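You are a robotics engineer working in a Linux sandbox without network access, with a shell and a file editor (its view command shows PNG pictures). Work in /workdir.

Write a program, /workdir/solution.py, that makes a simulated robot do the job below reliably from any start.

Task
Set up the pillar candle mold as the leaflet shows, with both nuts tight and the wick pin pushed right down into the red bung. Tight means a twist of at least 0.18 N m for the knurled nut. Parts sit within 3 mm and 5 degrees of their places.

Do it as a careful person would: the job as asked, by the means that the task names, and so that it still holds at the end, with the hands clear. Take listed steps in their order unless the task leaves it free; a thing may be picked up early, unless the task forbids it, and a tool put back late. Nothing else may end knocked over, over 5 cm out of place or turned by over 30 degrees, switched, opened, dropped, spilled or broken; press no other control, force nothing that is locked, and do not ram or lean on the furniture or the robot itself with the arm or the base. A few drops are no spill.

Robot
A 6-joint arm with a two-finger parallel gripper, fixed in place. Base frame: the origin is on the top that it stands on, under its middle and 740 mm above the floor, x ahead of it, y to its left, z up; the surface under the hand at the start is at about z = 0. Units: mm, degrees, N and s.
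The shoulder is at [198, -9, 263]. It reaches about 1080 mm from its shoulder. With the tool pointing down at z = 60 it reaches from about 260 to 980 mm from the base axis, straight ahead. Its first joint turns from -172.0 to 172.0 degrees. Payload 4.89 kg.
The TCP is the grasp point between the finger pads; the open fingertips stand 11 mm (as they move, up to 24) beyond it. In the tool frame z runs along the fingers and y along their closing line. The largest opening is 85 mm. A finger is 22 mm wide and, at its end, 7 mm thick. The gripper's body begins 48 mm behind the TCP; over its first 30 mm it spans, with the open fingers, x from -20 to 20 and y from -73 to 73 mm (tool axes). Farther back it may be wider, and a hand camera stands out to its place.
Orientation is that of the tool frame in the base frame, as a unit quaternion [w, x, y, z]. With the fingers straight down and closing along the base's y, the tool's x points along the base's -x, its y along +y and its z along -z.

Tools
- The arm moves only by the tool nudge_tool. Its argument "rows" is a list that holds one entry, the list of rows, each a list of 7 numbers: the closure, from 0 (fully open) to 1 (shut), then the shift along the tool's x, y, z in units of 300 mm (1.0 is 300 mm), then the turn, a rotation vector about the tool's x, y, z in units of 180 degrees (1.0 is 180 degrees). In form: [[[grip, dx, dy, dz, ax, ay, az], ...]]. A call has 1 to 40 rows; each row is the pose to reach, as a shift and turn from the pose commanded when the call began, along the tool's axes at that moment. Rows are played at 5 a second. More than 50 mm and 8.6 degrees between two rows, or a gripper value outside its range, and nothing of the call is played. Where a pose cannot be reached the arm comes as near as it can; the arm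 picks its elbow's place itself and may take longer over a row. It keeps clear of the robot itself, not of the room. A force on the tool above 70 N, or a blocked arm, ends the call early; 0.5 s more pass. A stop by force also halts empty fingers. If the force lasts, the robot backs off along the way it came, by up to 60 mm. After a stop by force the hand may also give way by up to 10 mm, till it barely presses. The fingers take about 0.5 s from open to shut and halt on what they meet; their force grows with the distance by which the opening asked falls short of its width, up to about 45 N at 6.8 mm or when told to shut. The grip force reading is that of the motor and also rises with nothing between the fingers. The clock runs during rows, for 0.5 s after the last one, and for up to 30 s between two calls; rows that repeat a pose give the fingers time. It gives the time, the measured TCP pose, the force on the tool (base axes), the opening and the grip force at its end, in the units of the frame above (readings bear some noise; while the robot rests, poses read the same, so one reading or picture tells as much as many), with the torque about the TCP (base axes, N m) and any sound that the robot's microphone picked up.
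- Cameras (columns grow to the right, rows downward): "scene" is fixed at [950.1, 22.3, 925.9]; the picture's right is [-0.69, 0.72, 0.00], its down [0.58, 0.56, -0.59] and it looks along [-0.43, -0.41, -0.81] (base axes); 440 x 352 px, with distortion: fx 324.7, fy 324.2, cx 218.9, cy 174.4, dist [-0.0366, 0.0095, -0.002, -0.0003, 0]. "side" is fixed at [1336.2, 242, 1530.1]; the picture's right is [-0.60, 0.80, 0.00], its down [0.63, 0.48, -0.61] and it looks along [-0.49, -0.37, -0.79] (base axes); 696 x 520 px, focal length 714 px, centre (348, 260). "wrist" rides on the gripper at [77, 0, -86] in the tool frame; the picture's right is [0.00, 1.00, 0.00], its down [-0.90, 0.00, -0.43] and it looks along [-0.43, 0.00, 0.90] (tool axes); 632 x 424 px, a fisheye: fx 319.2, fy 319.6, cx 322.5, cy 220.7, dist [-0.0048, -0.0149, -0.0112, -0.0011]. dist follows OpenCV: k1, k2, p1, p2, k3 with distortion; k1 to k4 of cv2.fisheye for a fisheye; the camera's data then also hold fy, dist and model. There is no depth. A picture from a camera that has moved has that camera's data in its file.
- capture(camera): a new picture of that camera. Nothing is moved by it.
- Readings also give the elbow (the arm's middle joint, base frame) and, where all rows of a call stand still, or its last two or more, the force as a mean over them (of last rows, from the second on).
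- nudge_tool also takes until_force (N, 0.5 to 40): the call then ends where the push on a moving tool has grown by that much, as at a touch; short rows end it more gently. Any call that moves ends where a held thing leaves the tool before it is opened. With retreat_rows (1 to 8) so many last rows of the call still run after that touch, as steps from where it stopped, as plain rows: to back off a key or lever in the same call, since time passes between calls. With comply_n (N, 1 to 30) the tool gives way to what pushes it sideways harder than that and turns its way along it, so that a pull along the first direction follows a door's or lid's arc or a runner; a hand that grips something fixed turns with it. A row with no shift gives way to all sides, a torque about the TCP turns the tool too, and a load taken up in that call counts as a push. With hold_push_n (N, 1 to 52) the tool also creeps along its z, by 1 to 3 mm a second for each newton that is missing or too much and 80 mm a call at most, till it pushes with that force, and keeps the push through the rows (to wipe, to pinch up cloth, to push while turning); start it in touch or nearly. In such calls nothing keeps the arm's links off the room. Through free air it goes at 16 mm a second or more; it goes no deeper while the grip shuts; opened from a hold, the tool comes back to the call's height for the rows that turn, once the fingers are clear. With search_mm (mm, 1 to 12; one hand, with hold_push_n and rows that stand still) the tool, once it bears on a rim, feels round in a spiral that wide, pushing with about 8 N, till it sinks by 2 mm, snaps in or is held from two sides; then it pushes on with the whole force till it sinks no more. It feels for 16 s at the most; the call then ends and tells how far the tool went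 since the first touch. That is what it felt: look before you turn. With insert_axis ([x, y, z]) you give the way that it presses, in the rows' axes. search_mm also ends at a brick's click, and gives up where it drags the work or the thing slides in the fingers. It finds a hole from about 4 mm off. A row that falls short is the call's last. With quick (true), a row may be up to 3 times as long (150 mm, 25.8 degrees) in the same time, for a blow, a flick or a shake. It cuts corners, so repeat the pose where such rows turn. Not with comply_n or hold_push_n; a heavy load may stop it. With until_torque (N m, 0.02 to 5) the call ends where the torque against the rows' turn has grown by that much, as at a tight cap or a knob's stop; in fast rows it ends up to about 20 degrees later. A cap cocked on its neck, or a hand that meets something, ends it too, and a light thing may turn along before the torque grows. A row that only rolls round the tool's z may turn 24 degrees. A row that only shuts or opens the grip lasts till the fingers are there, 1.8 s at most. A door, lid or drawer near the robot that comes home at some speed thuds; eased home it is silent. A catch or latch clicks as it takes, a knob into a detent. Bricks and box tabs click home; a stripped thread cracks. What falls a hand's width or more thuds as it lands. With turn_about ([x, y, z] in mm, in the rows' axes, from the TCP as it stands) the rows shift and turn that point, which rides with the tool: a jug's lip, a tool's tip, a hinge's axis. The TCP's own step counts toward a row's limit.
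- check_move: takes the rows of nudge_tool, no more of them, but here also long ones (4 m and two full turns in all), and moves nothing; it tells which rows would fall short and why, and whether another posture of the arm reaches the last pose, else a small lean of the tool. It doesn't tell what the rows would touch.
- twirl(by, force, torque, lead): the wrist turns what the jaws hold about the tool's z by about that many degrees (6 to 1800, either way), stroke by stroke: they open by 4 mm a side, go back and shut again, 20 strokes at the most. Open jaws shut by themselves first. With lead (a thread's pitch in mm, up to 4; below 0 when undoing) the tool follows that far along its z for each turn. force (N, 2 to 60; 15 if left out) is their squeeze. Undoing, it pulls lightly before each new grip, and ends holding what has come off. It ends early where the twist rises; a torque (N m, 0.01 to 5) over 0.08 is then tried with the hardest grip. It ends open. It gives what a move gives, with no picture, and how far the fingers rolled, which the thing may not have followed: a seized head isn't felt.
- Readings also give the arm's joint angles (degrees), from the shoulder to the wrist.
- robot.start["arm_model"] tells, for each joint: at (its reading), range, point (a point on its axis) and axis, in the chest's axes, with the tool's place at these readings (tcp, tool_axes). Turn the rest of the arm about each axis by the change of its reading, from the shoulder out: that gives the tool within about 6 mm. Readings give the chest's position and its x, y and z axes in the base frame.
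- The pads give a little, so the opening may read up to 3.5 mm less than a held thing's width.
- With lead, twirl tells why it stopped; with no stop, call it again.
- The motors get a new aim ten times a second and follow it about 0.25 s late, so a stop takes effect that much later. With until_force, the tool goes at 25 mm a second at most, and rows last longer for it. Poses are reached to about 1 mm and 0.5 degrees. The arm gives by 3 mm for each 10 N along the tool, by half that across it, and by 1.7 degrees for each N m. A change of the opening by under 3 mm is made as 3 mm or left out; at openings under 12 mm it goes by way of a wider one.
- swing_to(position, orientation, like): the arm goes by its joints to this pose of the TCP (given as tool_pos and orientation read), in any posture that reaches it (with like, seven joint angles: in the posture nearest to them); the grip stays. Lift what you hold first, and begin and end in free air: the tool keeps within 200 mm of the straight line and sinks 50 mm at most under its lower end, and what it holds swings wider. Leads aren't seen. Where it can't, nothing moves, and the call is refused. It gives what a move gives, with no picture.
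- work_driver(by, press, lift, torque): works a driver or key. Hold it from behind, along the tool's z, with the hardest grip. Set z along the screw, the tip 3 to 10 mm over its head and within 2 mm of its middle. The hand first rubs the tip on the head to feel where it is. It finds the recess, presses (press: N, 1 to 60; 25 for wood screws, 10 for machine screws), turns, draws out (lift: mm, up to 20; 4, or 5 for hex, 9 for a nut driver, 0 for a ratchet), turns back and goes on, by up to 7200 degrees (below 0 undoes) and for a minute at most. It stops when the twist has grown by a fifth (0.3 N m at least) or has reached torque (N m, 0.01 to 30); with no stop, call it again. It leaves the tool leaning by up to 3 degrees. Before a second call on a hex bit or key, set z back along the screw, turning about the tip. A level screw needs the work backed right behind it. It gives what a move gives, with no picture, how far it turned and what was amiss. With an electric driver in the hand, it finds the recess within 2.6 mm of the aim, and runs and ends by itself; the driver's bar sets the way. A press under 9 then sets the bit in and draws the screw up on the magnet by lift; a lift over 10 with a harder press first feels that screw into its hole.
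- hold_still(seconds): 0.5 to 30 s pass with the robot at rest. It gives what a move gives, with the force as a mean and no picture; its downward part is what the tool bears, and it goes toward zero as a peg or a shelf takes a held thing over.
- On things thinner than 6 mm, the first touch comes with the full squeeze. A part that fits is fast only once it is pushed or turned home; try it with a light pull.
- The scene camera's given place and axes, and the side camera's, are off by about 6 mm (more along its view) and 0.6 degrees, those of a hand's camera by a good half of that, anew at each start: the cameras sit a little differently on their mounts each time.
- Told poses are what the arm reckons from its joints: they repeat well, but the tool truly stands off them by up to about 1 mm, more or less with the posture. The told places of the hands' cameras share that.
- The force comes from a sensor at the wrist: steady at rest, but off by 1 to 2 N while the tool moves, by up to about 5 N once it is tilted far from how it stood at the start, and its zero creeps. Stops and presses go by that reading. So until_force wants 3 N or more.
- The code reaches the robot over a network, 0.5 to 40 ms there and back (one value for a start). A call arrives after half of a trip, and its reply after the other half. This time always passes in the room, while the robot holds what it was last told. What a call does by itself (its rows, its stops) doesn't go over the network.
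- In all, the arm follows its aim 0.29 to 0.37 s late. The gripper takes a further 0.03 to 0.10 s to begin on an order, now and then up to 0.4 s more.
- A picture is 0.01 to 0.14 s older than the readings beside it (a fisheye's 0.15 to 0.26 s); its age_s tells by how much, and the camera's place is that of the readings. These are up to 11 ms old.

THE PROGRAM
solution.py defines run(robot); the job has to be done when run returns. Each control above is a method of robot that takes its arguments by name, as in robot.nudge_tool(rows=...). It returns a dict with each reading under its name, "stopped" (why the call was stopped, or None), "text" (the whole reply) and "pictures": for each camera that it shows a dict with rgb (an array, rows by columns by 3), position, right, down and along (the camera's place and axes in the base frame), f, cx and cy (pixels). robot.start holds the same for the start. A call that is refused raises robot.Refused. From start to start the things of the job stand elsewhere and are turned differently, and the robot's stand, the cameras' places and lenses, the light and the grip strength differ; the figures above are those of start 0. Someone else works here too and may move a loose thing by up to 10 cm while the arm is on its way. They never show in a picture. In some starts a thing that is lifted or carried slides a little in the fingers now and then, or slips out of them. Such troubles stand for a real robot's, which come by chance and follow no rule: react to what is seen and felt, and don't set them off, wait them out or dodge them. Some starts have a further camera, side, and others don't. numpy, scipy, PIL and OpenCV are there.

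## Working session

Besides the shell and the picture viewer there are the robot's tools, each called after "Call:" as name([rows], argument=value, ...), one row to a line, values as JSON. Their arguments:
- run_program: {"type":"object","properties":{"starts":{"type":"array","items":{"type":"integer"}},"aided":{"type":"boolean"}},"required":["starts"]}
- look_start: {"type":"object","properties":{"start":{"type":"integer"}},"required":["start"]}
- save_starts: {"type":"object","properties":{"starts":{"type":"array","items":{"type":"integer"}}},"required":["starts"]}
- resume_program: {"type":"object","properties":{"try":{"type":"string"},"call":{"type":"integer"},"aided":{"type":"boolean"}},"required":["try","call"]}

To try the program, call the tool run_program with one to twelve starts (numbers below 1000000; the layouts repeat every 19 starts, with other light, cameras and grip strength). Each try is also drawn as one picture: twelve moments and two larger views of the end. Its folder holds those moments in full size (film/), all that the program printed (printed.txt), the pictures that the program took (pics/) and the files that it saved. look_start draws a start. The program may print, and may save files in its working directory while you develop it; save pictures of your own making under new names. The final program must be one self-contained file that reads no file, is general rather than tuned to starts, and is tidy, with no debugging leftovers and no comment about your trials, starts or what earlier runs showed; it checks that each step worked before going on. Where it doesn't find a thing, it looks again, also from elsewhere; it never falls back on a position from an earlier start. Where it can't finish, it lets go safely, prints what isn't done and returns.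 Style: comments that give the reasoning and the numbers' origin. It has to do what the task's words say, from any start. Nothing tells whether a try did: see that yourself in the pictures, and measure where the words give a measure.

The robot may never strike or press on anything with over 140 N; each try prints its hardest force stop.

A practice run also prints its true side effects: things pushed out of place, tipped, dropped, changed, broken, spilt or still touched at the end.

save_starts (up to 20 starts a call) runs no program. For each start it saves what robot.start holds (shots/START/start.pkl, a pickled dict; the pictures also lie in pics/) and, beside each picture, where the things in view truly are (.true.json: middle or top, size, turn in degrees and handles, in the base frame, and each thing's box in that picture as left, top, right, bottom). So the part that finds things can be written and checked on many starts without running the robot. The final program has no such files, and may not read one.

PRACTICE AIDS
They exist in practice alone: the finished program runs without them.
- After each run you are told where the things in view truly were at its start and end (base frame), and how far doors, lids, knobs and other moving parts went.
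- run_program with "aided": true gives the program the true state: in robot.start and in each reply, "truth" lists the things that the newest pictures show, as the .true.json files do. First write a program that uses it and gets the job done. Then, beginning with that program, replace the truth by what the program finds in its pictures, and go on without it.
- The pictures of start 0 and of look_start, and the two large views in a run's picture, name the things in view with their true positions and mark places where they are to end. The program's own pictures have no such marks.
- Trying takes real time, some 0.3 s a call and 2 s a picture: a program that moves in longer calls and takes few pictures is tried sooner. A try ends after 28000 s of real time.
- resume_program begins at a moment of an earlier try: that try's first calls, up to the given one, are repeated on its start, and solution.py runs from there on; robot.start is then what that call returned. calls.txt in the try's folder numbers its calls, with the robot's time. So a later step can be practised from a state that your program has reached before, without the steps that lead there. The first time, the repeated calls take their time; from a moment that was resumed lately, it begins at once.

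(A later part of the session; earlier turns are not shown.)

```bash
cd /workdir; cat src/c_world.py src/d_view.py
```

```text
# ---------------------------------------------------------------- the things
# Sizes are in mm, measured on the parts. A thing's frame stands at the middle
# of its foot, with z up and x along its length.

def circle(radius, z, count):
    angles = np.arange(count) * 2 * np.pi / count
    return np.c_[radius * np.cos(angles), radius * np.sin(angles), np.full(count, float(z))]


def gap_of(*overs):
    """Signed distance to a solid, from how far a point lies beyond each pair of its faces."""
    return np.sqrt(sum(np.maximum(over, 0) ** 2 for over in overs)) + np.minimum(reduce(np.maximum, overs), 0)


class Shape:
    """A thing's solids, to keep clear of, and its edges, to look for in pictures."""

    def __init__(self, clear=False, spacing=2.0):
        self.clear, self.spacing = clear, spacing
        self.points, self.tangents = np.zeros((0, 3)), np.zeros((0, 3))
        self.solids, self.blocks, self.drums = [], [], []  # distance functions, points on each solid, round sides
        self.section = None
        self.halo = None

    def add_edge(self, points, tangents):
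        self.points = np.r_[self.points, points]
        self.tangents = np.r_[self.tangents, np.broadcast_to(tangents, points.shape)]

    def strung(self, a, b):
        count = max(1, int(np.linalg.norm(np.subtract(b, a)) / self.spacing))
        return np.linspace(a, b, 2 * count + 1)[1::2]

    def line(self, a, b):
        self.add_edge(self.strung(a, b), np.subtract(b, a) / np.linalg.norm(np.subtract(b, a)))
        return self

    def ring(self, radius, z, x=0.0):
        spokes = circle(1, 0, max(12, int(2 * np.pi * radius / self.spacing)))
        self.add_edge(spokes * radius + [x, 0, z], np.cross(UP, spokes))
        return self

    def drum(self, radius, low, high, x=0.0, sides=True):
        """An upright cylinder; its two side lines depend on where it is seen from."""
        if sides:
            self.drums.append((radius, low, high, x))
        self.solids.append(lambda u, v, z: gap_of(np.sqrt((u - x) ** 2 + v * v) - radius, np.maximum(low - z, z - high)))
        levels = np.linspace(low, high, 2 + int((high - low) / 25))
        self.blocks.append(np.concatenate([circle(radius, z, 12) + [x, 0, 0] for z in levels]))
        return self

    def box(self, length, width, height, x=0.0):
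        half = np.array([length, width, height]) / 2
        middle = np.array([x, 0, height / 2])
        self.solids.append(lambda u, v, z: gap_of(abs(u - x) - half[0], abs(v) - half[1], abs(z - half[2]) - half[2]))
        corners = middle + half * np.array(list(itertools.product((-1, 1), repeat=3)))
        sides = [(a, b) for a, b in itertools.combinations(corners, 2) if np.sum(a != b) == 1]
        for a, b in sides:
            self.line(a, b)
        self.blocks.append(np.concatenate([np.linspace(a, b, 2 + int(np.linalg.norm(b - a) / 20)) for a, b in sides]))
        return self

    def easel(self, length, depth, height, lean):
        """A sheet that rises from the x axis and leans back toward +y, over its base."""
        slant = np.hypot(lean, height)
        self.solids.append(lambda u, v, z: gap_of(abs(u) - length / 2, np.maximum(-z, z - height),
                                                  np.maximum(v - depth, (z * lean - v * height) / slant)))
        corners = [(-length / 2, 0, 0), (length / 2, 0, 0), (length / 2, lean, height), (-length / 2, lean, height)]
        for a, b in zip(corners, np.roll(corners, 1, axis=0)):
            self.line(a, b)
        self.blocks.append(np.r_[self.points, [(x, depth, 0) for x in (-length / 2, length / 2)]])
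        # Only the sheet has to show, and its unprinted margins tell best where it ends.
        middle = np.array([0, lean / 2, height / 2])
        self.core, self.halo = (np.concatenate([(self.points[::3] - middle) * scale + middle + [0, 2, 0] for scale in scales])
                                for scales in ((0.93, 0.75, 0.2), (1.15,)))
        return self

    def turned(self, profile, rings):
        """The half section (radius, height) of a round part, and which of its corners show as edges."""
        self.section = np.zeros((700, 160), np.uint8)  # 5 cells to the mm
        cv2.fillPoly(self.section, [np.round(5 * np.array(profile)).astype(np.int32)], 1)
        self.section = cv2.erode(self.section, np.ones((3, 3)), borderValue=0)
        for corner in rings:
            self.ring(*profile[corner])
        return self

    def gap(self, points):
        x, y, z = np.ascontiguousarray(np.moveaxis(points, -1, 0))
        return reduce(np.minimum, (solid(x, y, z) for solid in self.solids))

    def inside(self, points):
        if self.section is None:
            return self.gap(points) < -0.2
        cells = [np.round(5 * points[..., 2]), np.round(5 * np.hypot(points[..., 0], points[..., 1]))]
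        return ndimage.map_coordinates(self.section, cells, order=0) > 0

    @cached_property
    def hull(self):
        return np.concatenate(self.blocks)

    @cached_property
    def core(self):
        """Some 60 points spread through the material."""
        points = np.random.default_rng(0).uniform(self.hull.min(axis=0), self.hull.max(axis=0), (4000, 3))
        return points[self.inside(points) & (self.gap(points) < -1.6)][:60]

    def beside(self, rest):
        """Points just beside the thing when it rests so."""
        if self.halo is not None:
            return apply(rest, self.halo)
        core, spokes = apply(rest, self.core), circle(1, 0, 16)
        corners = core[(core @ spokes.T).argmax(axis=0)]
        ring = corners * [1, 1, 0] + 20 * spokes + core[:, 2].mean() * UP
        return np.r_[ring, (ring + np.roll(ring, 1, axis=0)) / 2]

    def edges(self, eye):
        """The edge points that face eye, with their tangents, in the thing's frame."""
        points, tangents = [self.points], [self.tangents]
        for radius, low, high, x in self.drums:
            toward = np.arctan2(eye[1], eye[0] - x)
            aside = np.arccos(min(1.0, radius / np.hypot(eye[1], eye[0] - x)))
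            for angle in (toward - aside, toward + aside) if aside else ():
                foot = np.array([x + radius * np.cos(angle), radius * np.sin(angle), 0])
                points.append(self.strung(foot + low * UP, foot + high * UP))
                tangents.append(np.broadcast_to(UP, points[-1].shape))
        points, tangents = np.concatenate(points), np.concatenate(tangents)
        if self.clear:
            return points, tangents
        free = ~self.inside(sight_lines(points, eye)).any(axis=0)
        return points[free], tangents[free]


def sight_lines(points, eye):
    """Samples along the first 400 mm from each point toward eye, denser near the point."""
    rays = eye - points
    lengths = np.linalg.norm(rays, axis=-1, keepdims=True)
    return points + np.minimum(np.geomspace(0.8, 400, 30)[:, None, None], lengths) * rays / lengths


PLATE_TOP = 16.0
STUD_SPAN = 56.0
STUD_TOP = 140.0
PIN_FOOT = 6.0  # in its holder

PLATE = Shape(spacing=3).box(150, 80, PLATE_TOP).ring(29.3, PLATE_TOP)
for side in (-1, 1):
    PLATE.box(22, 22, 4, 86 * side).drum(3, PLATE_TOP, STUD_TOP, STUD_SPAN * side).ring(2.8, STUD_TOP, STUD_SPAN * side)
HOLDER = Shape().box(45, 45, 42)
LEAFLET = Shape(spacing=10).easel(420, 193, 265, 140)
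STAND = Shape(spacing=50).box(360, 390, 110)


@dataclass(eq=False)
class Kind:
    name: str
    shape: Shape
    height: float
    width: float    # across the faces that the pads take
    tip: float      # height of the fingertips over the foot when it is held
    squeeze: float  # the opening asked for to hold it
    entry: float    # height of the foot when it first meets what takes it
    seat: float     # height of the foot in the finished mold
    tilts: tuple    # how it can come to rest, as turns about its x; the first is the right way up
    sure: float     # the quality of a sighting from which it is believed

    def rest(self, tilt):
        """Its pose on the table with that tilt, its bulk over the origin."""
        if self is PIN and not tilt:
            return frame((0, 0, PIN_FOOT))
        T = turn("x", tilt)
        return shifted(T, dy=-apply(T, self.shape.core * UP)[:, 1].mean(), dz=-apply(T, self.shape.hull)[:, 2].min())

    def tilt_of(self, pose):
        return min(self.tilts, key=lambda tilt: abs(tilt - lean_of(pose)))

    def alike(self, pose, step=10):
        """The poses that look the same as pose."""
        return [pose @ turn("z", spin) for spin in range(0, 360, 180 if self is BAR else step)]

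    def aligned(self, pose, other):
        """Of the poses that look like pose, the one turned most like other."""
        return max(self.alike(pose, 1), key=lambda T: np.sum(T[:3, :3] * other[:3, :3]))


BUNG = Kind("bung", Shape().drum(28, 0, 3.5).drum(23.7, 3.5, 18).turned(
    [(1.7, 0), (28, 0), (28, 3.5), (23.7, 3.5), (23.7, 15.5), (21.8, 18), (6.4, 18), (1.7, 13)], (0, 1, 2, 3, 4, 5, 6)),
    height=18, width=47.4, tip=9.5, squeeze=38, entry=PLATE_TOP, seat=8, tilts=(0, 180, 110), sure=0.35)
TUBE = Kind("tube", Shape(clear=True, spacing=3).drum(27, 0, 90).turned(
    [(24, 0), (27, 0), (27, 90), (24, 90)], (1, 2, 3)),
    height=90, width=54, tip=54, squeeze=46, entry=26, seat=12, tilts=(0, 90), sure=0.2)
COLLAR = Kind("collar", Shape().drum(23.5, 0, 8).drum(29.2, 8, 22).turned(
    [(20, 0), (23.5, 0), (23.5, 8), (29.2, 8), (29.2, 22), (26, 22), (20, 12.8)], range(7)),
    height=22, width=58, tip=9.5, squeeze=52, entry=102, seat=94, tilts=(0, 180, 90), sure=0.3)
BAR = Kind("bar", Shape().box(138, 22, 10).ring(4, 10, -STUD_SPAN).ring(4, 10, STUD_SPAN).ring(4.3, 10),
           height=10, width=22, tip=2.5, squeeze=0, entry=STUD_TOP, seat=116, tilts=(0, 90), sure=0.35)
NUT = Kind("nut", Shape(spacing=1.5).drum(7, 0, 6).drum(14, 6, 16).turned(
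    [(3.2, 0), (7, 0), (7, 6), (14, 6), (14, 16), (3.2, 16)], range(6)),
    height=16, width=28, tip=4.5, squeeze=0, entry=STUD_TOP, seat=126, tilts=(0, 180, 90), sure=0.27)
PIN = Kind("pin", Shape(spacing=1.5).drum(1.5, 0, 113, sides=False).drum(8, 113, 135).turned(
    [(0, 0), (1.5, 0), (1.5, 113), (7.4, 113.6), (8, 115), (8, 133), (7.4, 134.4), (0, 135)], (3, 6)),
    height=135, width=16, tip=118, squeeze=0, entry=126, seat=13, tilts=(0, 86.7), sure=0.38)


@dataclass(eq=False)
class Thing:
    shape: Shape
    pose: np.ndarray      # None while it is not known
    kind: Kind = None     # for the parts of the mold
    fitted: bool = False

    def gap(self, points):
        return self.shape.gap(apply(inverse(self.pose), points))


class World:
    """What is known of the table."""

    def __init__(self):
        self.plate, self.leaflet, self.holder = (Thing(shape, None) for shape in (PLATE, LEAFLET, HOLDER))
        # The parts stand in the order of the leaflet's steps.
        self.parts = [Thing(kind.shape, None, kind) for kind in (BUNG, TUBE, COLLAR, BAR, NUT, NUT, PIN)]
        self.things = [Thing(STAND, frame((-20, -25))), self.plate, self.leaflet, self.holder, *self.parts]

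    @property
    def known(self):
        return [thing for thing in self.things if thing.pose is not None]

    def on_plate(self, along, z):
        return self.plate.pose @ frame((along, 0, z))

    def gap(self, points, ignore=()):
        """Distance from each point to the nearest thing."""
        return reduce(np.minimum, (t.gap(points) for t in self.known if t not in ignore))

    def shows(self, points, eye, ignore=()):
        """Which of the points are not hidden from eye by an opaque thing."""
        clear = [t for t in self.things if t.shape.clear]
        return self.gap(sight_lines(points, eye)[6:], (*ignore, *clear)).min(axis=0) > 0


def finger_outline(opening):
    """Points on one finger, in the tool frame: its pad, then the links that carry it."""
    half, tip = opening / 2, fingertip(opening)
    # Each row is a corner of its side view: y, z and the half width along x there.
    pad = [(half, tip - 37, 11), (half, tip, 11), (half + 7, tip, 11), (half + 9, tip - 20, 11), (half + 15, tip - 36, 11)]
    links = [(half, tip - 37, 11), (half + 15, tip - 36, 11), (half + 31, tip - 46, 14), (max(half + 33, 58), tip - 62, 18),
             (max(half + 28, 64), -66, 20), (60, -92, 20), (38, -100, 20), (8, -82, 20), (half + 4, tip - 52, 19)]
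    pieces = []
    for corners in (pad, links):
        outline = np.concatenate([np.linspace(a, b, 3, endpoint=False) for a, b in zip(corners, corners[1:])] + [corners[-1:]])
        pieces.append(np.array([(x * w, y, z) for y, z, w in outline for x in (-1, -0.33, 0.33, 1)]))
    return pieces


@lru_cache(maxsize=None)
def hand_hull(opening):
    """Points on the outside of the hand and wrist, in the tool frame."""
    finger = np.concatenate(finger_outline(opening))
    camera = itertools.product((40, 64, 82, 100), (-15, 0, 15), (-78, -115))
    plug = itertools.product((-40, -55), (-20, 0, 20), (-85, -135))
    body = [circle(radius, z, 16) for radius, z in ((20, -50), (38, -88), (40, -130), (45, -165), (62, -197))]
    return np.concatenate([finger, finger * [1, -1, 1], list(camera), list(plug), *body])


# ---------------------------------------------------------------- pictures

def ramp(values, low, high):
    return np.clip((values - low) / (high - low), 0, 1)


def nudged(pose, change, about=None):
    """pose, shifted by change[:3] and turned by the rotation vector change[3:], in its own frame or that of about."""
    step = frame(change[:3], cv2.Rodrigues(np.radians(np.asarray(change[3:], float)))[0])
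    return pose @ step if about is None else about @ step @ inverse(about) @ pose


def grid(*spans):
    """All changes for nudged; each span is 0, or how far to go either way and the step."""
    return list(itertools.product(*(np.arange(-s[0], s[0] + 1e-6, s[1]) if s else (0,) for s in spans)))


class Camera:
    """What all pictures of one camera share."""

    def __init__(self):
        self.mount = np.eye(4)  # from its told pose to its true one
        self.table = None       # the table's colour as it sees it


class View:
    """One picture, with its lens model and what is derived from its colours."""

    def __init__(self, picture, camera, opening=None, tool=None):
        self.picture, self.camera = picture, camera
        axes = np.array([picture["right"], picture["down"], picture["along"]], float).T
        self.told = frame(picture["position"], Rotation.from_matrix(axes).as_matrix())
        self.rgb = cv2.GaussianBlur(picture["rgb"].astype(np.float32), (0, 0), 0.8)
        # Black pixels lie outside the fisheye's circle.
        self.open = cv2.erode((self.rgb.max(axis=2) > 8).astype(np.uint8), np.ones((7, 7)), borderValue=0)
        if tool is not None:
            for piece, side in itertools.product(finger_outline(opening), (-1, 1)):
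                self.paint(self.open, apply(tool, piece * [1, side, 1]), 0, 2)
            self.paint(self.open, apply(tool, np.r_[circle(38, -78, 24), circle(38, -90, 24)]), 0, 4)
        self.likeness = lru_cache(maxsize=None)(self.likeness)
< truncated lines 304-323 >
...[3])))) / r
            u, v = x * scale, y * scale
        else:
            x, y = (np.clip(c / np.maximum(z, 1e-3), -2, 2) for c in (x, y))
            r2 = x * x + y * y
            scale = 1 + r2 * (k[0] + r2 * (k[1] + r2 * k[4]))
            u = x * scale + 2 * k[2] * x * y + k[3] * (r2 + 2 * x * x)
            v = y * scale + 2 * k[3] * x * y + k[2] * (r2 + 2 * y * y)
        return np.stack([u * lens["f"] + lens["cx"], v * lens.get("fy", lens["f"]) + lens["cy"]], -1)

    def normals(self, points, tangents):
        """Pixels of edge points, and the edge's unit normal there."""
        pixels = self.pixels(points)
        along = self.pixels(points + 0.5 * tangents) - pixels
        return pixels, along[..., ::-1] * [1, -1] / (np.linalg.norm(along, axis=-1, keepdims=True) + 1e-9)

    @staticmethod
    def sample(image, pixels):
        """The image's values at the pixels; 0 outside it."""
        places = pixels.reshape(-1, 2).astype(np.float32)
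        # remap takes maps of at most 32767 columns, so they are folded into rows.
        folded = np.resize(places, (len(places) // 1024 + 1, 1024, 2)) if len(places) else np.zeros((1, 1, 2), np.float32)
        return cv2.remap(image, folded, None, cv2.INTER_LINEAR).ravel()[:len(places)].reshape(pixels.shape[:-1])

    def paint(self, image, points, value, margin=0):
        """Fills the convex outline of the points, widened by margin pixels."""
        outline = cv2.convexHull(np.round(self.pixels(points)).astype(np.int32))
        cv2.fillConvexPoly(image, outline, value)
        if margin:
            cv2.polylines(image, [outline], True, value, 2 * margin)
        return image

    @cached_property
    def tones(self):
        """Brightness, redness and blueness as logarithms, so that light and colour cast only add."""
        red, green, blue = np.moveaxis(np.log(cv2.GaussianBlur(self.rgb, (0, 0), 0.7) + 6), -1, 0)
        return np.array([(red + green + blue) / 3, red - green, blue - green])

    def likeness(self, shape):
        """For each pixel, how much its colour is the thing's, from 0 to 1.

        The ramps lie midway between the table's colour and the thing's."""
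        light, red, blue = self.tones - self.camera.table[:, None, None]
        grey = (blue - red) / 0.36  # 0 on the brown table, 1 on white or steel, over 2 on blue
        pale = ramp(grey, 0.45, 0.7) * ramp(grey, 1.8, 1.4)
        if shape is BUNG.shape:
            return ramp(red, 0.25, 0.45)
        if shape is BAR.shape:
            return ramp(grey, 1.5, 2.1)
        if shape is NUT.shape:  # brass, or nearly white where it mirrors a lamp
            return np.maximum(ramp(blue, -0.2, -0.32) * ramp(red, 0.35, 0.25), ramp(light, 0.55, 0.7) * ramp(grey, 0.9, 0.6))
        if shape is PIN.shape:
            return ramp(light, -0.3, -0.5) * ramp(grey, 0.3, 0.6) * ramp(grey, 1.8, 1.4)
        if shape is HOLDER:
            return ramp(blue, -0.04, -0.09)
        if shape is TUBE.shape:  # it takes the table's brown half way to grey; before pale things it can't be told
            return ramp(grey, 0.12, 0.32) * ramp(grey, 1.8, 1.4) * ramp(light, -0.6, -0.45) * (1 - 0.6 * ramp(light, 0.1, 0.3))
        return pale * ramp(light, -0.3, -0.05)

    @cached_property
    def channels(self):
        """Grey and two colour differences; the latter count more, as shadows hardly change them."""
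        red, green, blue = np.moveaxis(self.rgb, -1, 0)
        return np.array([(red + green + blue) / 3, 1.2 * (red - green), 1.2 * (blue - green)])

    @cached_property
    def grain(self):
        """Edge direction as cosine and sine of twice its normal's angle, faded where no edge stands out of the noise."""
        gx, gy = (ndimage.gaussian_filter(self.channels, (0, 0.8, 0.8), order=order) for order in ((0, 0, 1), (0, 1, 0)))
        energy = (gx * gx + gy * gy).sum(axis=0)
        energy += 5 * np.median(energy[self.open > 0])
        return (gx * gx - gy * gy).sum(axis=0) / energy, 2 * (gx * gy).sum(axis=0) / energy

    def support(self, points, tangents):
        """For each edge point, from -1 to 1: whether the picture has an edge there that runs its way."""
        pixels, normals = self.normals(points, tangents)
        x, y = normals[..., 0], normals[..., 1]
        return self.sample(self.grain[0], pixels) * (x * x - y * y) + self.sample(self.grain[1], pixels) * 2 * x * y

    def trace(self, points, tangents, reach):
        """Finds the picture's edge near each edge point, up to reach pixels across it.

        Returns its place, its normal and a weight from 0 to 1."""
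        pixels, normals = self.normals(points, tangents)
        offsets = np.arange(-reach - 1, reach + 1.01, 0.5)
        strip = (pixels[:, None, None] + offsets[:, None, None] * normals[:, None, None]
                 + np.array([-1.0, 0, 1])[:, None] * (normals[:, None, None, ::-1] * [1, -1]))
        profile = np.array([self.sample(channel, strip).mean(axis=2) for channel in self.channels])
        slope = np.linalg.norm(profile[..., 2:] - profile[..., :-2], axis=0)
        left, middle, right = slope[:, :-2], slope[:, 1:-1], slope[:, 2:]
        # Of several edges, the nearer one is preferred unless it is much fainter.
        merit = (middle >= left) * (middle > right) * np.sqrt(middle) * np.exp(-(offsets[2:-2] / reach) ** 2)
        best = np.arange(len(points)), merit.argmax(axis=1)
        peak = offsets[2:-2][best[1]] + 0.25 * (right - left)[best] / np.maximum((2 * middle - left - right)[best], 1e-6)
        weight = (merit[best] > 0) * ramp(middle[best], 1.5, 8)
        return pixels + np.clip(peak, -reach, reach)[:, None] * normals, normals, weight


class Sighting:
    """A shape as some views should show it, with the means to fit its pose to them."""

    def __init__(self, shape, views, world=None, ignore=()):
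        self.shape, self.views, self.world, self.ignore = shape, views, world, ignore

    def edges(self, view, pose):
        """The edge points that the view can show, in the shape's frame."""
        points, tangents = self.shape.edges(apply(inverse(pose), view.eye))
        placed = apply(pose, points)
        shown = view.sample(view.open, view.pixels(placed)) > 0
        if self.world:
            shown &= self.world.shows(placed, view.eye, self.ignore)
        return points[shown], tangents[shown]

    def supports(self, poses, pose):
        """Mean edge support of poses that all look about like pose."""
        poses = np.asarray(poses)
        turns, total, count = poses[:, :3, :3].transpose(0, 2, 1), 0.0, 0
        for view in self.views:
            points, tangents = (part[::3 if len(poses) > 1 else 1] for part in self.edges(view, pose))
            total += view.support(points @ turns + poses[:, None, :3, 3], tangents @ turns).sum(axis=1)
            count += len(points)
        return total / max(count, 15)

    def support(self, pose):
        return self.supports([pose], pose)[0]

    def shown(self, pose):
        """The share of its facing edges that the first view can show."""
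        view = self.views[0]
        return len(self.edges(view, pose)[0]) / len(self.shape.edges(apply(inverse(pose), view.eye))[0])

    def search(self, pose, changes, about=None):
        """The best supported of the poses that the changes make of pose."""
        poses = [nudged(pose, change, about) for change in changes]
        return poses[np.argmax(self.supports(poses, pose))]

    def refine(self, place, spread, reaches=(3, 2, 1.5), starts=None):
        """Least squares on the traced edges; returns the pose that fits.

        place(x) gives a pose, and spread how large each x is likely to be.
        starts may give for each view a pose at which to trace the first time."""
        x = np.zeros(len(spread))
        for reach in reaches:
            traced = []
            for view, pose in zip(self.views, starts or itertools.repeat(place(x))):
                points, tangents = self.edges(view, pose)
                if len(points):
                    traced.append((view, points, *view.trace(apply(pose, points), tangents @ pose[:3, :3].T, reach)))

            def misses(x):
                pose = place(x)
                return np.concatenate([x / spread] + [
                    weight * ((view.pixels(apply(pose, points)) - found) * normals).sum(axis=1)
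                    for view, points, found, normals, weight in traced])

            for scale in (20, 3, 1) if starts else (reach / 3,) * 3:
                now = misses(x)
                J = np.array([(misses(x + step) - now) / 0.01 for step in 0.01 * np.eye(len(x))]).T
                # Cauchy weights keep a wrongly traced edge from pulling.
                trust = 1 / (1 + (now / scale) ** 2)
                trust[:len(x)] = 1
                x = x - np.linalg.solve(J.T @ (trust[:, None] * J), J.T @ (trust * now))
            starts = None
        return place(x)

    @cached_property
    def telling(self):
        """For each view, the pixels whose colour tells something: not those of known things of the same colour."""
        masks = []
        for view in self.views:
            masks.append(view.open.copy())
            for thing in self.world.known if self.world else ():
                if thing not in self.ignore:
                    for solid in thing.shape.blocks:
                        area = view.paint(np.zeros_like(view.open), apply(thing.pose, solid), 1, 2) & view.open
                        if area.any() and cv2.mean(view.likeness(self.shape), area)[0] > 0.2:
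                            masks[-1][area > 0] = 0
        return masks

    def fill(self, spots, offsets):
        """Mean likeness at each spot plus each set of offsets, over the views that show it.

        A quarter of a blank view is added, so that what is hardly seen counts little."""
        total, count = 0.0, 0.25
        for view, telling in zip(self.views, self.telling):
            pixels = view.pixels(spots[:, None, None] + offsets)
            shown = view.sample(telling, pixels).astype(float)
            if self.world:
                shown *= self.world.shows(spots + offsets.mean(axis=(0, 1)), view.eye, self.ignore)[:, None, None]
            total = total + (view.sample(view.likeness(self.shape), pixels) * shown).mean(axis=2)
            count = count + shown.mean(axis=2)
        return total / count

    def propose(self, rest, spots, yaws, keep):
        """The few distinct poses, of rest put on the spots and turned by the yaws, where its colour shows best."""
        core = apply(rest, self.shape.core)
        probe = spots[:, None] + core[np.argsort(np.hypot(core[:, 0], core[:, 1]))[:4]]
        hits = [view.sample(view.likeness(self.shape) * telling, view.pixels(probe)).mean(axis=1)
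                for view, telling in zip(self.views, self.telling)]
        spots = spots[np.max(hits, axis=0) > 0.3]
        if self.world and len(spots):
            spots = spots[self.world.gap(spots + core.mean(axis=0), self.ignore) > 0]
        if not len(spots):
            return []
        inner, outer = (self.fill(spots, np.array([apply(turn("z", yaw), points) for yaw in yaws]))
                        for points in (core, self.shape.beside(rest)))
        fills = inner - outer
        best, poses = fills.max(axis=1), []
        while len(poses) < keep and best.max() > 0.12:
            k = best.argmax()
            poses.append(upright(*spots[k], yaws[fills[k].argmax()]) @ rest)
            best[np.linalg.norm(spots - spots[k], axis=1) < 28] = 0
        return poses

    def settle(self, pose, reach, spin):
        """Slides a resting pose by up to reach mm, and turns it by up to spin degrees, onto the picture's edges."""
        middle = frame(apply(pose, self.shape.core).mean(axis=0))
        slide, twist = (reach, reach / 6), spin and (spin, spin / 4)
        pose = self.search(pose, grid(slide, slide, 0, 0, 0, twist), middle)
        return self.refine(lambda x: nudged(pose, (x[0], x[1], 0, 0, 0, x[2]), middle), [5, 5, spin + 1e-3])

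    def quality(self, pose):
        """From 0 to 1: its edges have to be there, and its colour has to stand out from what is round it."""
        fill = self.fill(np.zeros((1, 3)), apply(pose, self.shape.core)[None])[0, 0]
        return max(self.support(pose), 0) * max(fill - 0.5 * self.surround(pose), 0)

    def best(self, poses):
        """The highest quality among the poses, and the pose that has it."""
        return max(((self.quality(pose), pose) for pose in poses), key=lambda pair: pair[0], default=(0, None))

    def surround(self, pose):
        """Mean likeness in a band round the outline."""
        total = count = 0.0
        for view, telling in zip(self.views, self.telling):
            outline = apply(pose, self.shape.hull)
            band = view.paint(view.paint(np.zeros_like(view.open), outline, 1, 9), outline, 0, 3) * telling
            total, count = total + view.likeness(self.shape)[band > 0].sum(), count + band.sum()
        return total / max(count, 1)


def spots_round(middle, reach, step):
    """A grid on the table within reach of middle."""
    line = np.arange(-reach, reach + 1, step)
    spots = np.stack(np.meshgrid(line, line, [0.0]), -1).reshape(-1, 3)
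    return spots[np.linalg.norm(spots, axis=1) <= reach] + [middle[0], middle[1], 0]


def table_colour(views, middle):
    """The commonest colour round middle."""
    spots, tones = spots_round(middle, 350, 10), []
    for view in views:
        pixels = view.pixels(spots)
        pixels = pixels[view.sample(view.open, pixels) > 0]
        tones.append([view.sample(tone, pixels) for tone in view.tones])
    tones = np.concatenate(tones, axis=1)
    colour = np.median(tones, axis=1)
    for width in (0.2, 0.1):
        colour = np.median(tones[:, np.abs(tones[1:].T - colour[1:]).max(axis=1) < width], axis=1)
    return colour


def table_outline(views, middle):
    """The convex outline of the largest patch of the table's colour near middle."""
    line = np.arange(-900.0, 900, 8)
    spots = np.stack(np.meshgrid(line + middle[0], line + middle[1], [0.0]), -1)[:, :, 0]
    bare = np.zeros(spots.shape[:2], bool)
    for view in views:
        light, red, blue = view.tones - view.camera.table[:, None, None]
        bare |= view.sample(view.open * (np.maximum(abs(red), abs(blue)) < 0.06) * (light > -0.7), view.pixels(spots)) > 0
    patches, _ = ndimage.label(ndimage.binary_opening(bare, np.ones((5, 5))))
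    largest = np.bincount(patches[patches > 0]).argmax()
    return cv2.convexHull(spots[patches == largest][:, :2].astype(np.float32))[:, 0]


def inset(outline, points):
    """How far the points lie inside a convex outline that runs anticlockwise."""
    sides = np.roll(outline, -1, axis=0) - outline
    inward = sides[:, ::-1] * [-1, 1] / np.linalg.norm(sides, axis=1, keepdims=True)
    return (points[..., :2] @ inward.T - (outline * inward).sum(axis=1)).min(axis=-1)
```

```bash
cd /workdir; cat src/e_eyes.py
```

```text
class Eyes:
    """Fills the world from pictures and keeps it up to date."""

    def __init__(self, robot, arm, world):
        self.robot, self.arm, self.world = robot, arm, world
        self.wrist = Camera()
        self.lens = apply(inverse(arm.measured), robot.start["pictures"]["wrist"]["position"])  # in the tool frame
        # The scene camera is too coarse for the parts, but it is aimed at the work.
        self.scene = View(robot.start["pictures"]["scene"], Camera())
        self.middle = self.scene.eye - self.scene.pose[:3, 2] * self.scene.eye[2] / self.scene.pose[2, 2]
        self.scene.camera.table = table_colour([self.scene], self.middle)
        self.outline = table_outline([self.scene], self.middle)

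    def look(self):
        picture = self.robot.capture(camera="wrist")["pictures"]["wrist"]
        return View(picture, self.wrist, self.arm.width, self.arm.measured)

    def spots(self, middle, reach, step, margin=0):
        spots = spots_round(middle, reach, step)
        return spots[inset(self.outline, spots) > margin]

    # -------- what stays in place

    def learn_table(self, views):
        self.wrist.table = table_colour(views, self.middle)
        self.outline = table_outline([self.scene, *views], self.middle)
        for view in views:
            view.likeness.cache_clear()

    def find_leaflet(self, views):
        """The leaflet is the tallest thing on the table, so it is found first."""
        sighting, poses = Sighting(LEAFLET, [self.scene, *views]), []
        # It hides the table behind it, so it may stand outside the outline.
        for pose in sighting.propose(np.eye(4), self.spots(self.middle, 700, 30, -120), np.arange(0, 360, 12), 3):
            for finer in sighting.propose(np.eye(4), spots_round(pose[:3, 3], 60, 8), yaw_of(pose) + np.arange(-15, 16, 3), 1):
                poses.append(sighting.settle(finer, 36, 6))
        quality, pose = sighting.best(poses)
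        if quality > 0.2:
            self.world.leaflet.pose = pose

    def find_plate(self, view):
        sighting = Sighting(PLATE, [view], self.world, [self.world.plate])
        poses = sighting.propose(np.eye(4), self.spots(self.middle, 600, 8, 50), np.arange(0, 180, 8), 3)
        quality, pose = sighting.best([sighting.settle(pose, 9, 6) for pose in poses])
        if quality > 0.28:
            self.world.plate.pose = pose

    def calibrate(self, views):
        """Fits the plate and the camera's true place on the hand to views from all sides; true if they agree."""
        plate, starts = self.world.plate, []
        for view in views:
            single = Sighting(PLATE, [view])
            rough = single.search(plate.pose, grid((15, 1.5), (15, 1.5), 0, 0, 0, (3, 3)))
            starts.append(single.refine(lambda x: nudged(rough, x), [5, 5, 5, 0.5, 0.5, 1], (4, 2)))

        def place(x):
            self.wrist.mount = nudged(np.eye(4), x[3:])
            return nudged(plate.pose, (x[0], x[1], 0, 0, 0, x[2]))

        sighting = Sighting(PLATE, views)
        # The mount is said to be off by some 3 mm, more along the view, and 0.4 degrees.
        plate.pose = sighting.refine(place, [10, 10, 3, 3, 3, 5, 0.4, 0.4, 0.4], (2, 2, 1.5), starts)
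        return sighting.support(plate.pose) > 0.5

    def find_holder(self, views, pin):
        sighting = Sighting(HOLDER, views, self.world, [pin, self.world.holder])
        poses = [sighting.settle(upright(*pin.pose[:2, 3], 0, yaw), 6, 12) for yaw in range(0, 90, 22)]
        self.world.holder.pose = sighting.best(poses)[1]

    # -------- the parts

    def locate(self, part, views, spots, tilts=(0,)):
        """The quality and the pose of the best sighting of the part on the spots."""
        kind, poses = part.kind, []
        sighting = Sighting(kind.shape, views, self.world, [part])
        for tilt in tilts:
            yaws = np.arange(0, 180, 6) if kind is BAR else np.arange(0, 360, 10) if tilt % 180 else [0]
            poses += [sighting.settle(pose, 6, 6 * (len(yaws) > 1)) for pose in sighting.propose(kind.rest(tilt), spots, yaws, 3)]
        return sighting.best(poses)

    def find(self, part, views, tilts=(0,)):
        """Looks for the part all over the table; true if it was found."""
        quality, pose = self.locate(part, views, self.spots(self.world.plate.pose[:3, 3], 700, 5, 10), tilts)
        if quality > part.kind.sure:
            part.pose = pose
        return quality > part.kind.sure

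    def follow(self, part, view):
        """Measures the part where it was known to be or, if it was moved, near there; true if it was seen."""
        kind = part.kind
        sighting = Sighting(kind.shape, [view], self.world, [part])
        turnable = kind is BAR or 30 < lean_of(part.pose) < 150
        quality, pose = sighting.best([sighting.settle(part.pose, 6, 6 * turnable)])
        # Someone may move a thing by up to 100 mm.
        moved = self.locate(part, [view], self.spots(part.pose[:3, 3], 130, 3), [kind.tilt_of(part.pose)])
        if moved[0] > quality + 0.05:
            quality, pose = moved[0], kind.aligned(moved[1], part.pose)
        if quality > kind.sure:
            part.pose = pose
        return quality > kind.sure

    def watch(self, view, besides):
        """Follows the other loose parts that no longer show where the view should have them."""
        for part in self.world.parts:
            if part is not besides and part.pose is not None and not part.fitted:
                sighting = Sighting(part.shape, [view], self.world, [part])
                if sighting.shown(part.pose) > 0.4 and sighting.quality(sighting.settle(part.pose, 3, 0)) < part.kind.sure:
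                    self.follow(part, view)

    def in_hand(self, part, hold, carried):
        """The held part's pose in the tool frame, given what it was before; None if it is not seen there."""
        view, tool = self.look(), self.arm.measured
        sighting = Sighting(part.shape, [view])
        pads = tool @ frame((0, 0, fingertip(self.arm.width) - 5))
        if part.kind is BUNG:  # the rubber is squashed to the opening
            tool = tool @ np.diag([1, min(1, (self.arm.width + 0.5) / BUNG.width), 1, 1])
        kept = sighting.search(tool @ hold, grid((1, 0.5) if carried else (6, 0.75), (1.5, 0.5), 0, 0, 0, 0), pads)
        pose = kept = sighting.refine(lambda x: nudged(kept, (x[0], x[1], 0, 0, 0, 0), pads), [1, 1], (2, 1.5))
        if carried:
            # Flat pads leave it free to slide along them and to swing about their closing line.
            # One picture tells depth poorly, so this is believed only where it fits much better.
            slid = sighting.search(kept, grid((5, 1), 0, (12, 1), 0, (24, 4), 0), pads)
            slid = sighting.refine(lambda x: nudged(slid, (x[0], x[1], x[2], 0, x[3], 0), pads), [1, 1, 1, 3], (2, 1.5))
            if sighting.support(slid) > sighting.support(kept) + 0.12:
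                pose = slid
        return np.linalg.inv(tool) @ pose if sighting.support(pose) > 0.2 else None
```

```bash
cd /workdir; cat src/f_job.py
```

```text
# ---------------------------------------------------------------- the job

FIRM = 51.0  # N; push fits take up to 45 N, and the arm stops itself at 70 N


@dataclass
class Grasp:
    """A way to hold a part."""
    tool: np.ndarray  # the tool's pose in the part's frame
    width: float      # of the part between the pads
    opening: float    # of the fingers on their way down to it
    cost: float


class Slipped(Trouble):
    """The part is not where it was meant to be; it has to be found and taken anew."""


def fitting_grasps(kind):
    """Holds that keep the fingers above what the part goes into. The tool leans where reach or room is short."""
    offsets = (0, -15, 15, -30, 30) if kind is BAR else (0,)
    for pitch, offset, spare in itertools.product((0, -8, 8, -16, 16, -25, 25), offsets, (14, 8)):
        # A leaning pad's lower corner dips by 11 mm * sin(pitch).
        tips = (offset, 0, kind.tip + 11 * abs(np.sin(np.radians(pitch))))
        tool = hanging(tips, 0, pitch) @ frame((0, 0, -fingertip(kind.width)))
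        yield Grasp(tool, kind.width, kind.width + spare, abs(pitch) / 2 + abs(offset) / 5 + (14 - spare) / 2)


class Hand:
    """Gets about the table without touching anything, and takes, carries and sets down parts."""

    def __init__(self, robot):
        self.arm = Arm(robot)
        self.world = World()
        self.eyes = Eyes(robot, self.arm, self.world)
        self.kinematics = self.arm.kinematics
        self.held = None   # the part between the fingers
        self.hold = None   # its pose in the tool frame
        self.grasp = None

    # -------- moving about

    def clearance(self, poses, ignore=()):
        """The least distance from the hand, with what it holds, to anything else, for each pose."""
        hull = hand_hull(round(self.arm.opening))
        if self.held:
            hull = np.r_[hand_hull(self.grasp.width), apply(self.hold, self.held.shape.hull)]
        return self.world.gap(np.array([apply(T, hull) for T in poses]), (self.held, *ignore)).min(axis=1)

    def within_reach(self, T):
        """T, or the nearest pose toward the middle of the arm's range that it reaches."""
        outward = T[:2, 3] - self.kinematics.foot
        step = 10 * outward / np.linalg.norm(outward) * (-1 if np.linalg.norm(outward) > 550 else 1)
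        return next((shifted(T, *(k * step)) for k in range(40) if self.kinematics.reaches(shifted(T, *(k * step)))), T)

    def travel(self, goal, rest=2):
        """Goes up, across and down to goal, no higher than it takes to clear everything by 20 mm."""
        arm = self.arm
        arm.settle()
        low = max(arm.pose[2, 3], goal[2, 3])
        ends = min(self.clearance([arm.pose, goal]))
        for z in np.arange(low, max(low + 1, 420), 15):
            way = arm.path(at_height(goal, z), 12, at_height(arm.pose, z))
            if min(self.clearance(way)) >= (20 if z > low else min(20, ends - 1)):
                break
        poses, here = [], arm.pose
        for leg in (self.within_reach(at_height(arm.pose, z)), self.within_reach(at_height(goal, z)), goal):
            if not np.allclose(leg, here, atol=0.02):
                poses += arm.path(leg, 40, here)
                here = leg
        stopped = arm.play(poses + [goal] * max(rest, not poses))
        if stopped and self.held:
            raise Slipped(f"the {self.held.kind.name} was lost on the way")
        if stopped or distance(arm.pose, goal) > 3:
            raise Trouble(f"the arm did not get to {np.round(goal[:3, 3])}: {stopped}")

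    def rise(self, by):
        self.arm.move(shifted(self.arm.pose, dz=by))
        self.arm.settle()

    def ease(self):
        """Takes the load off after a push."""
        self.arm.move(at_height(self.arm.pose, self.arm.measured[2, 3]))

    def view_from(self, point, z, spin=0.0, pitch=8.0):
        """A picture from z over point, or as near as is safe; spin is the hand's turn from facing the base."""
        yaw = self.kinematics.bearing(frame(point[:2])) + 180 + spin
        for lift in range(0, 260, 20):
            goal = self.within_reach(hanging((*point[:2], z + lift), yaw, pitch))
            if self.clearance([goal])[0] > 15:
                break
        self.travel(goal)
        return self.eyes.look()

    # -------- looking

    def survey(self):
        """Finds the leaflet and the plate, learns where the camera truly sits, then finds the parts."""
        world, eyes = self.world, self.eyes
        views = []
        for point in [eyes.middle, *eyes.spots(eyes.middle, 290, 200, 200)]:
            # 340 mm is well above the leaflet, wherever it stands.
            views.append(self.view_from(point, 340))
            eyes.learn_table(views)
            if world.leaflet.pose is None:
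                eyes.find_leaflet(views[-2:])
            eyes.find_plate(views[-1])
            if world.leaflet.pose is not None and world.plate.pose is not None:
                break
        else:
            raise Trouble("the base plate and the leaflet were not both found")
        # The plate is the same at both ends; its y is taken to point toward the leaflet.
        if apply(inverse(world.plate.pose), world.leaflet.pose[:3, 3])[1] < 0:
            world.plate.pose = world.plate.pose @ turn("z", 180)
        views = [self.view_from(point, 330) for point in self.lookouts()[:2]]
        eyes.learn_table(views)
        eyes.find_leaflet(views)
        # Turning the hand over the plate sets the camera's error apart from the plate's.
        views += [self.view_from(world.plate.pose[:3, 3], 190, spin, 0) for spin in (-140, -50, 40, 130)]
        if not eyes.calibrate(views):
            raise Trouble("the pictures of the base plate do not agree")
        # The plainest parts first: once known, they cannot be mistaken for the others.
        order = sorted(world.parts, key=lambda part: -part.kind.sure)
        for part in order:
            if eyes.find(part, views) and part.kind is PIN:
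                eyes.find_holder(views, part)
        for part in order:
            if part.pose is None:
                self.search(part)

    def lookouts(self):
        """Places from which the table round the plate can be seen, the best first."""
        places = [(-200, -30), (200, -30), (0, -200), (-400, 0), (400, 0), (-300, -250), (300, -250), (0, 100)]
        return [apply(self.world.plate.pose, (*place, 0)) for place in places]

    def search(self, part):
        """Looks for a part whose place is not known, first where it was last."""
        last, part.pose = part.pose, None
        for point in ([] if last is None else [last[:3, 3]]) + self.lookouts():
            views = [self.view_from(point, 260, spin) for spin in (-70, 70)]
            if self.eyes.find(part, views, part.kind.tilts):
                return
        raise Trouble(f"the {part.kind.name} was not found")

    # -------- planning

    def rate(self, part, grasp, poses, opening):
        """The poses of the part that leave room for the hand, with their costs, the cheapest first."""
        tools = [pose @ grasp.tool for pose in poses]
        hull = hand_hull(opening)
        points = np.array([apply(tool, hull) for tool in tools])
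        gaps = self.world.gap(points, [part])
        # The fingertips come close to what the part rests on; that is meant.
        tips = hull[:, 2] > fingertip(opening) - 12
        gaps = np.where(tips & (gaps > 0), np.maximum(gaps, 12 * (points[..., 2] > PLATE_TOP)), gaps).min(axis=1)
        rated = []
        for pose, tool, gap, lowest in zip(poses, tools, gaps, points[..., 2].min(axis=1)):
            if gap > 1.5 and lowest > 0.8:
                top = apply(pose, (0, 0, part.kind.height))
                sight = top + np.linspace(0.1, 1, 16)[:, None] * (apply(tool, self.eyes.lens) + 45 * UP - top)
                # The camera toward the base leaves the last joint free to turn both ways.
                spin = abs(wrap(yaw_of(tool) - self.kinematics.bearing(tool) - 180))
                rated.append((100 / min(gap, 25) + 2 * (self.world.gap(sight, [part]).min() < 8) + spin / 90, pose))
        return sorted(rated, key=lambda pair: pair[0])

    def plan(self, part, grasps, goals):
        """The roomiest grasp that the arm reaches both where the part is and at one of the goals.

        Returns it with the pose of the part, among those that look alike, and the goal; or None."""
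        least, best = np.inf, None
        for grasp in sorted(grasps, key=lambda grasp: grasp.cost):
            cost, ends = grasp.cost, []
            for poses, opening in ((part.kind.alike(part.pose), grasp.opening), (goals, grasp.width + 8)):
                # Either end costs 4 even with all the room it wants.
                rated = self.rate(part, grasp, poses, opening) if cost + 8 - 4 * len(ends) < least else []
                more, pose = next((pair for pair in rated if self.reachable(pair[1] @ grasp.tool)), (np.inf, None))
                cost, ends = cost + more, ends + [pose]
            if cost < least:
                least, best = cost, (grasp, *ends)
        return best

    def reachable(self, T):
        return self.kinematics.reaches(T) and self.kinematics.reaches(shifted(T, dz=90))

    # -------- taking, carrying and setting down

    def fetch(self, part, grasps, goals):
        """Takes the part; returns the goal that suits its grasp, or None if it was not taken."""
        arm, eyes = self.arm, self.eyes
        plan = self.plan(part, grasps, goals)
        if plan is None:
            raise Trouble(f"there is no room to take the {part.kind.name}")
        grasp, planned, goal = plan
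        part.pose, arm.opening = planned, grasp.opening
        # A look from high up guards the way down, a look from close by aims the hand.
        top = apply(planned, part.shape.hull)[:, 2].max()
        close = top + 22 - apply(planned @ grasp.tool, hand_hull(grasp.opening))[:, 2].min()
        for rise in (110, close):
            self.travel(self.within_reach(shifted(part.pose @ grasp.tool, dz=rise)))
            view = eyes.look()
            if not eyes.follow(part, view):
                raise Slipped(f"the {part.kind.name} is not where it was")
            eyes.watch(view, part)
            pick = part.pose @ grasp.tool
            if distance(part.pose, planned) > 8 or self.clearance([pick], [part])[0] < 1:
                return None
        arm.move(at_height(pick, arm.pose[2, 3]))
        if not arm.feel(pick[2, 3], 5, 5):
            arm.grip(part.kind.squeeze)
            self.held, self.grasp, self.hold = part, grasp, inverse(grasp.tool)
            if self.check_hold(carried=False):
                return goal
            self.held = None
            arm.grip(grasp.opening)
        self.rise(pick[2, 3] + close - arm.pose[2, 3])
        return None

    def check_hold(self, carried=True):
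        """Measures how the part sits in the fingers; false if it is not there."""
        # The pads give up to 3.5 mm, the bung's rubber some more.
        gripping = self.grasp.width - (8 if self.held.kind is BUNG else 5) < self.arm.width < self.grasp.width + 2
        hold = self.eyes.in_hand(self.held, self.hold, carried) if gripping else None
        if hold is not None:
            self.hold = hold
        return hold is not None

    def carry(self, pose):
        """Brings the held part to pose, allowing for how it sits in the fingers when it gets there."""
        self.travel(pose @ inverse(self.hold))
        if not self.check_hold():
            raise Slipped(f"the {self.held.kind.name} slipped out")
        self.arm.move(pose @ inverse(self.hold), rest=1)

    @property
    def foot(self):
        """Height of the held part's foot."""
        return (self.arm.measured @ self.hold)[2, 3]

    def lower(self, z, force=4.0, step=2.0):
        """Lowers the held part's foot to z; true when it met something first."""
        return self.arm.feel(z - (self.arm.pose @ self.hold)[2, 3] + self.arm.pose[2, 3], force, step)

    def regrip(self, tip):
        """Takes the part, which has to stay put by itself, anew from straight above, tip mm over its foot."""
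        arm, pose = self.arm, self.arm.measured @ self.hold
        arm.grip(self.grasp.width + 8)
        arm.move(hanging(pose[:3, 3] + (tip + fingertip(self.grasp.width)) * UP, yaw_of(arm.pose)))
        arm.grip(0)
        self.hold = inverse(arm.measured) @ pose

    def release(self):
        """Lets go, and rises till the fingertips are over the part."""
        arm, part = self.arm, self.held
        part.pose, self.held = arm.measured @ self.hold, None
        arm.grip(self.grasp.width + 8)
        self.rise(apply(part.pose, part.shape.hull)[:, 2].max() + 15 - apply(arm.pose, hand_hull(arm.opening))[:, 2].min())

    def press(self, part, goal, opening, force):
        """Presses on the part with the fingertips; returns by how much it then stands higher than at goal."""
        arm = self.arm
        seated = goal[2, 3] + part.kind.height + fingertip(opening)
        arm.grip(opening)
        self.travel(goal @ hanging((0, 0, arm.pose[2, 3] - goal[2, 3]), 0), 0)
        if arm.feel(seated - 4, 4, 3) and force:
            arm.bear_down(force, seated - 5)
            self.ease()
            self.rise(7)
            arm.feel(seated - 4, 4, 2)
        over = arm.measured[2, 3] - seated
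        self.rise(20)
        return over


class Job:
    """The leaflet's steps."""

    def __init__(self, robot):
        self.hand = Hand(robot)
        self.arm, self.world, self.eyes = self.hand.arm, self.hand.world, self.hand.eyes

    def run(self):
        self.hand.survey()
        bung, tube, collar, bar, first, second, pin = self.world.parts
        self.fit(bung, self.seat_bung)
        self.fit(tube, self.seat_tube)
        self.fit(collar, self.seat_collar)
        self.fit(bar, self.seat_bar)
        # Tightening one nut alone would tip the bar, so the first stops 0.6 of its 6 turns short.
        self.fit(first, self.seat_nut, -STUD_SPAN)
        self.screw(first, 1950)
        self.fit(second, self.seat_nut, STUD_SPAN)
        for nut in (second, first, second, first):
            self.tighten(nut)
        self.fit(pin, self.seat_pin)
        self.hand.rise(60)

    def fit(self, part, seat, along=0.0):
        """Takes the part to its place on the plate and seats it there, starting over when it gets away."""
        hand, kind = self.hand, part.kind
        place = self.world.on_plate(along, kind.seat)
        for _ in range(5):
            try:
                goal = hand.fetch(part, fitting_grasps(kind), (BAR if kind is PIN else kind).alike(place, 15))
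                if goal is None:
                    continue
                if kind is PIN:
                    hand.rise(50)
                for z in sorted({max(kind.entry + 12, STUD_TOP + 15), kind.entry + 12}, reverse=True):
                    hand.carry(at_height(goal, z))
                seat(part, goal)
                part.fitted = True
                return
            except Slipped:
                hand.held = None
                self.arm.grip(MAX_OPENING)
                hand.search(part)
        raise Trouble(f"the {kind.name} could not be fitted")

    def confirm(self, part, goal, over):
        if abs(over) > 2.0:
            raise Slipped(f"the {part.kind.name} stands {over:.0f} mm off its seat")
        part.pose = goal

    def seat_bung(self, part, goal):
        hand = self.hand
        hand.lower(BUNG.seat - 1, 8)
        hand.release()
        self.confirm(part, goal, hand.press(part, goal, 0, FIRM))

    def seat_tube(self, part, goal):
        hand = self.hand
        hand.lower(TUBE.seat - 1, 12)
        # Fingertips curl off the thin rim under a firm push, and the pads slide at some 25 N.
        # So the tube is taken deep: 50 mm over the fingertips, the fingers' links bear on its rim.
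        hand.regrip(TUBE.height - 47)
        self.arm.bear_down(FIRM, TUBE.seat + TUBE.height - 50 + fingertip(TUBE.width) - 5)
        hand.ease()
        hand.release()
        self.confirm(part, goal, hand.press(part, goal, 42, 0))

    def seat_collar(self, part, goal):
        hand = self.hand
        hand.lower(COLLAR.seat - 1, 6)
        hand.release()
        self.confirm(part, goal, hand.press(part, goal, 46, 12))

    def seat_bar(self, part, goal):
        hand = self.hand
        hand.lower(BAR.seat - 1, 6, 3)
        if hand.foot > BAR.entry - 3:
            self.arm.grope(4)
            hand.lower(BAR.seat - 1, 6, 3)
        hand.release()
        self.confirm(part, goal, hand.press(part, goal, 0, 0))

    def seat_nut(self, part, goal):
        hand = self.hand
        hand.lower(128, 5)
        if hand.foot > 135:
            self.arm.grope(4)
        hand.release()
        started = at_height(goal, 132)
        self.confirm(part, started, hand.press(part, started, 0, 0))

    def screw(self, nut, degrees):
        """Turns the nut down by that much at most; true if it stopped for being tight."""
        hand, arm = self.hand, self.arm
        arm.opening = NUT.width + 10
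        yaw = hand.kinematics.bearing(nut.pose) + 180
        tool = hanging(apply(nut.pose, (0, 0, NUT.tip + fingertip(NUT.width))), yaw)
        hand.travel(shifted(tool, dz=25), 0)
        arm.feel(tool[2, 3], 5, 5)
        done, stopped = 0, None
        while degrees - done > 30 and not stopped:
            rolled, stopped = arm.twirl(min(degrees - done, 1800), 0.3, 1.0)
            done += abs(rolled)
        nut.pose = at_height(nut.pose, max(NUT.seat, nut.pose[2, 3] - done / 360))
        hand.rise(30)
        return bool(stopped)

    def tighten(self, nut):
        if not self.screw(nut, 3600):
            raise Trouble("a nut does not get tight")

    def seat_pin(self, part, goal):
        hand = self.hand
        bar = self.world.parts[3]
        hand.carry(at_height(goal, PIN.entry + 25))
        hand.lower(PIN.seat - 1, 18, 4)
        hand.release()
        self.confirm(part, goal, hand.press(part, goal, 0, FIRM))


def run(robot):
    job = Job(robot)
    try:
        job.run()
    except Trouble as trouble:
        print("Not done:", trouble)
```

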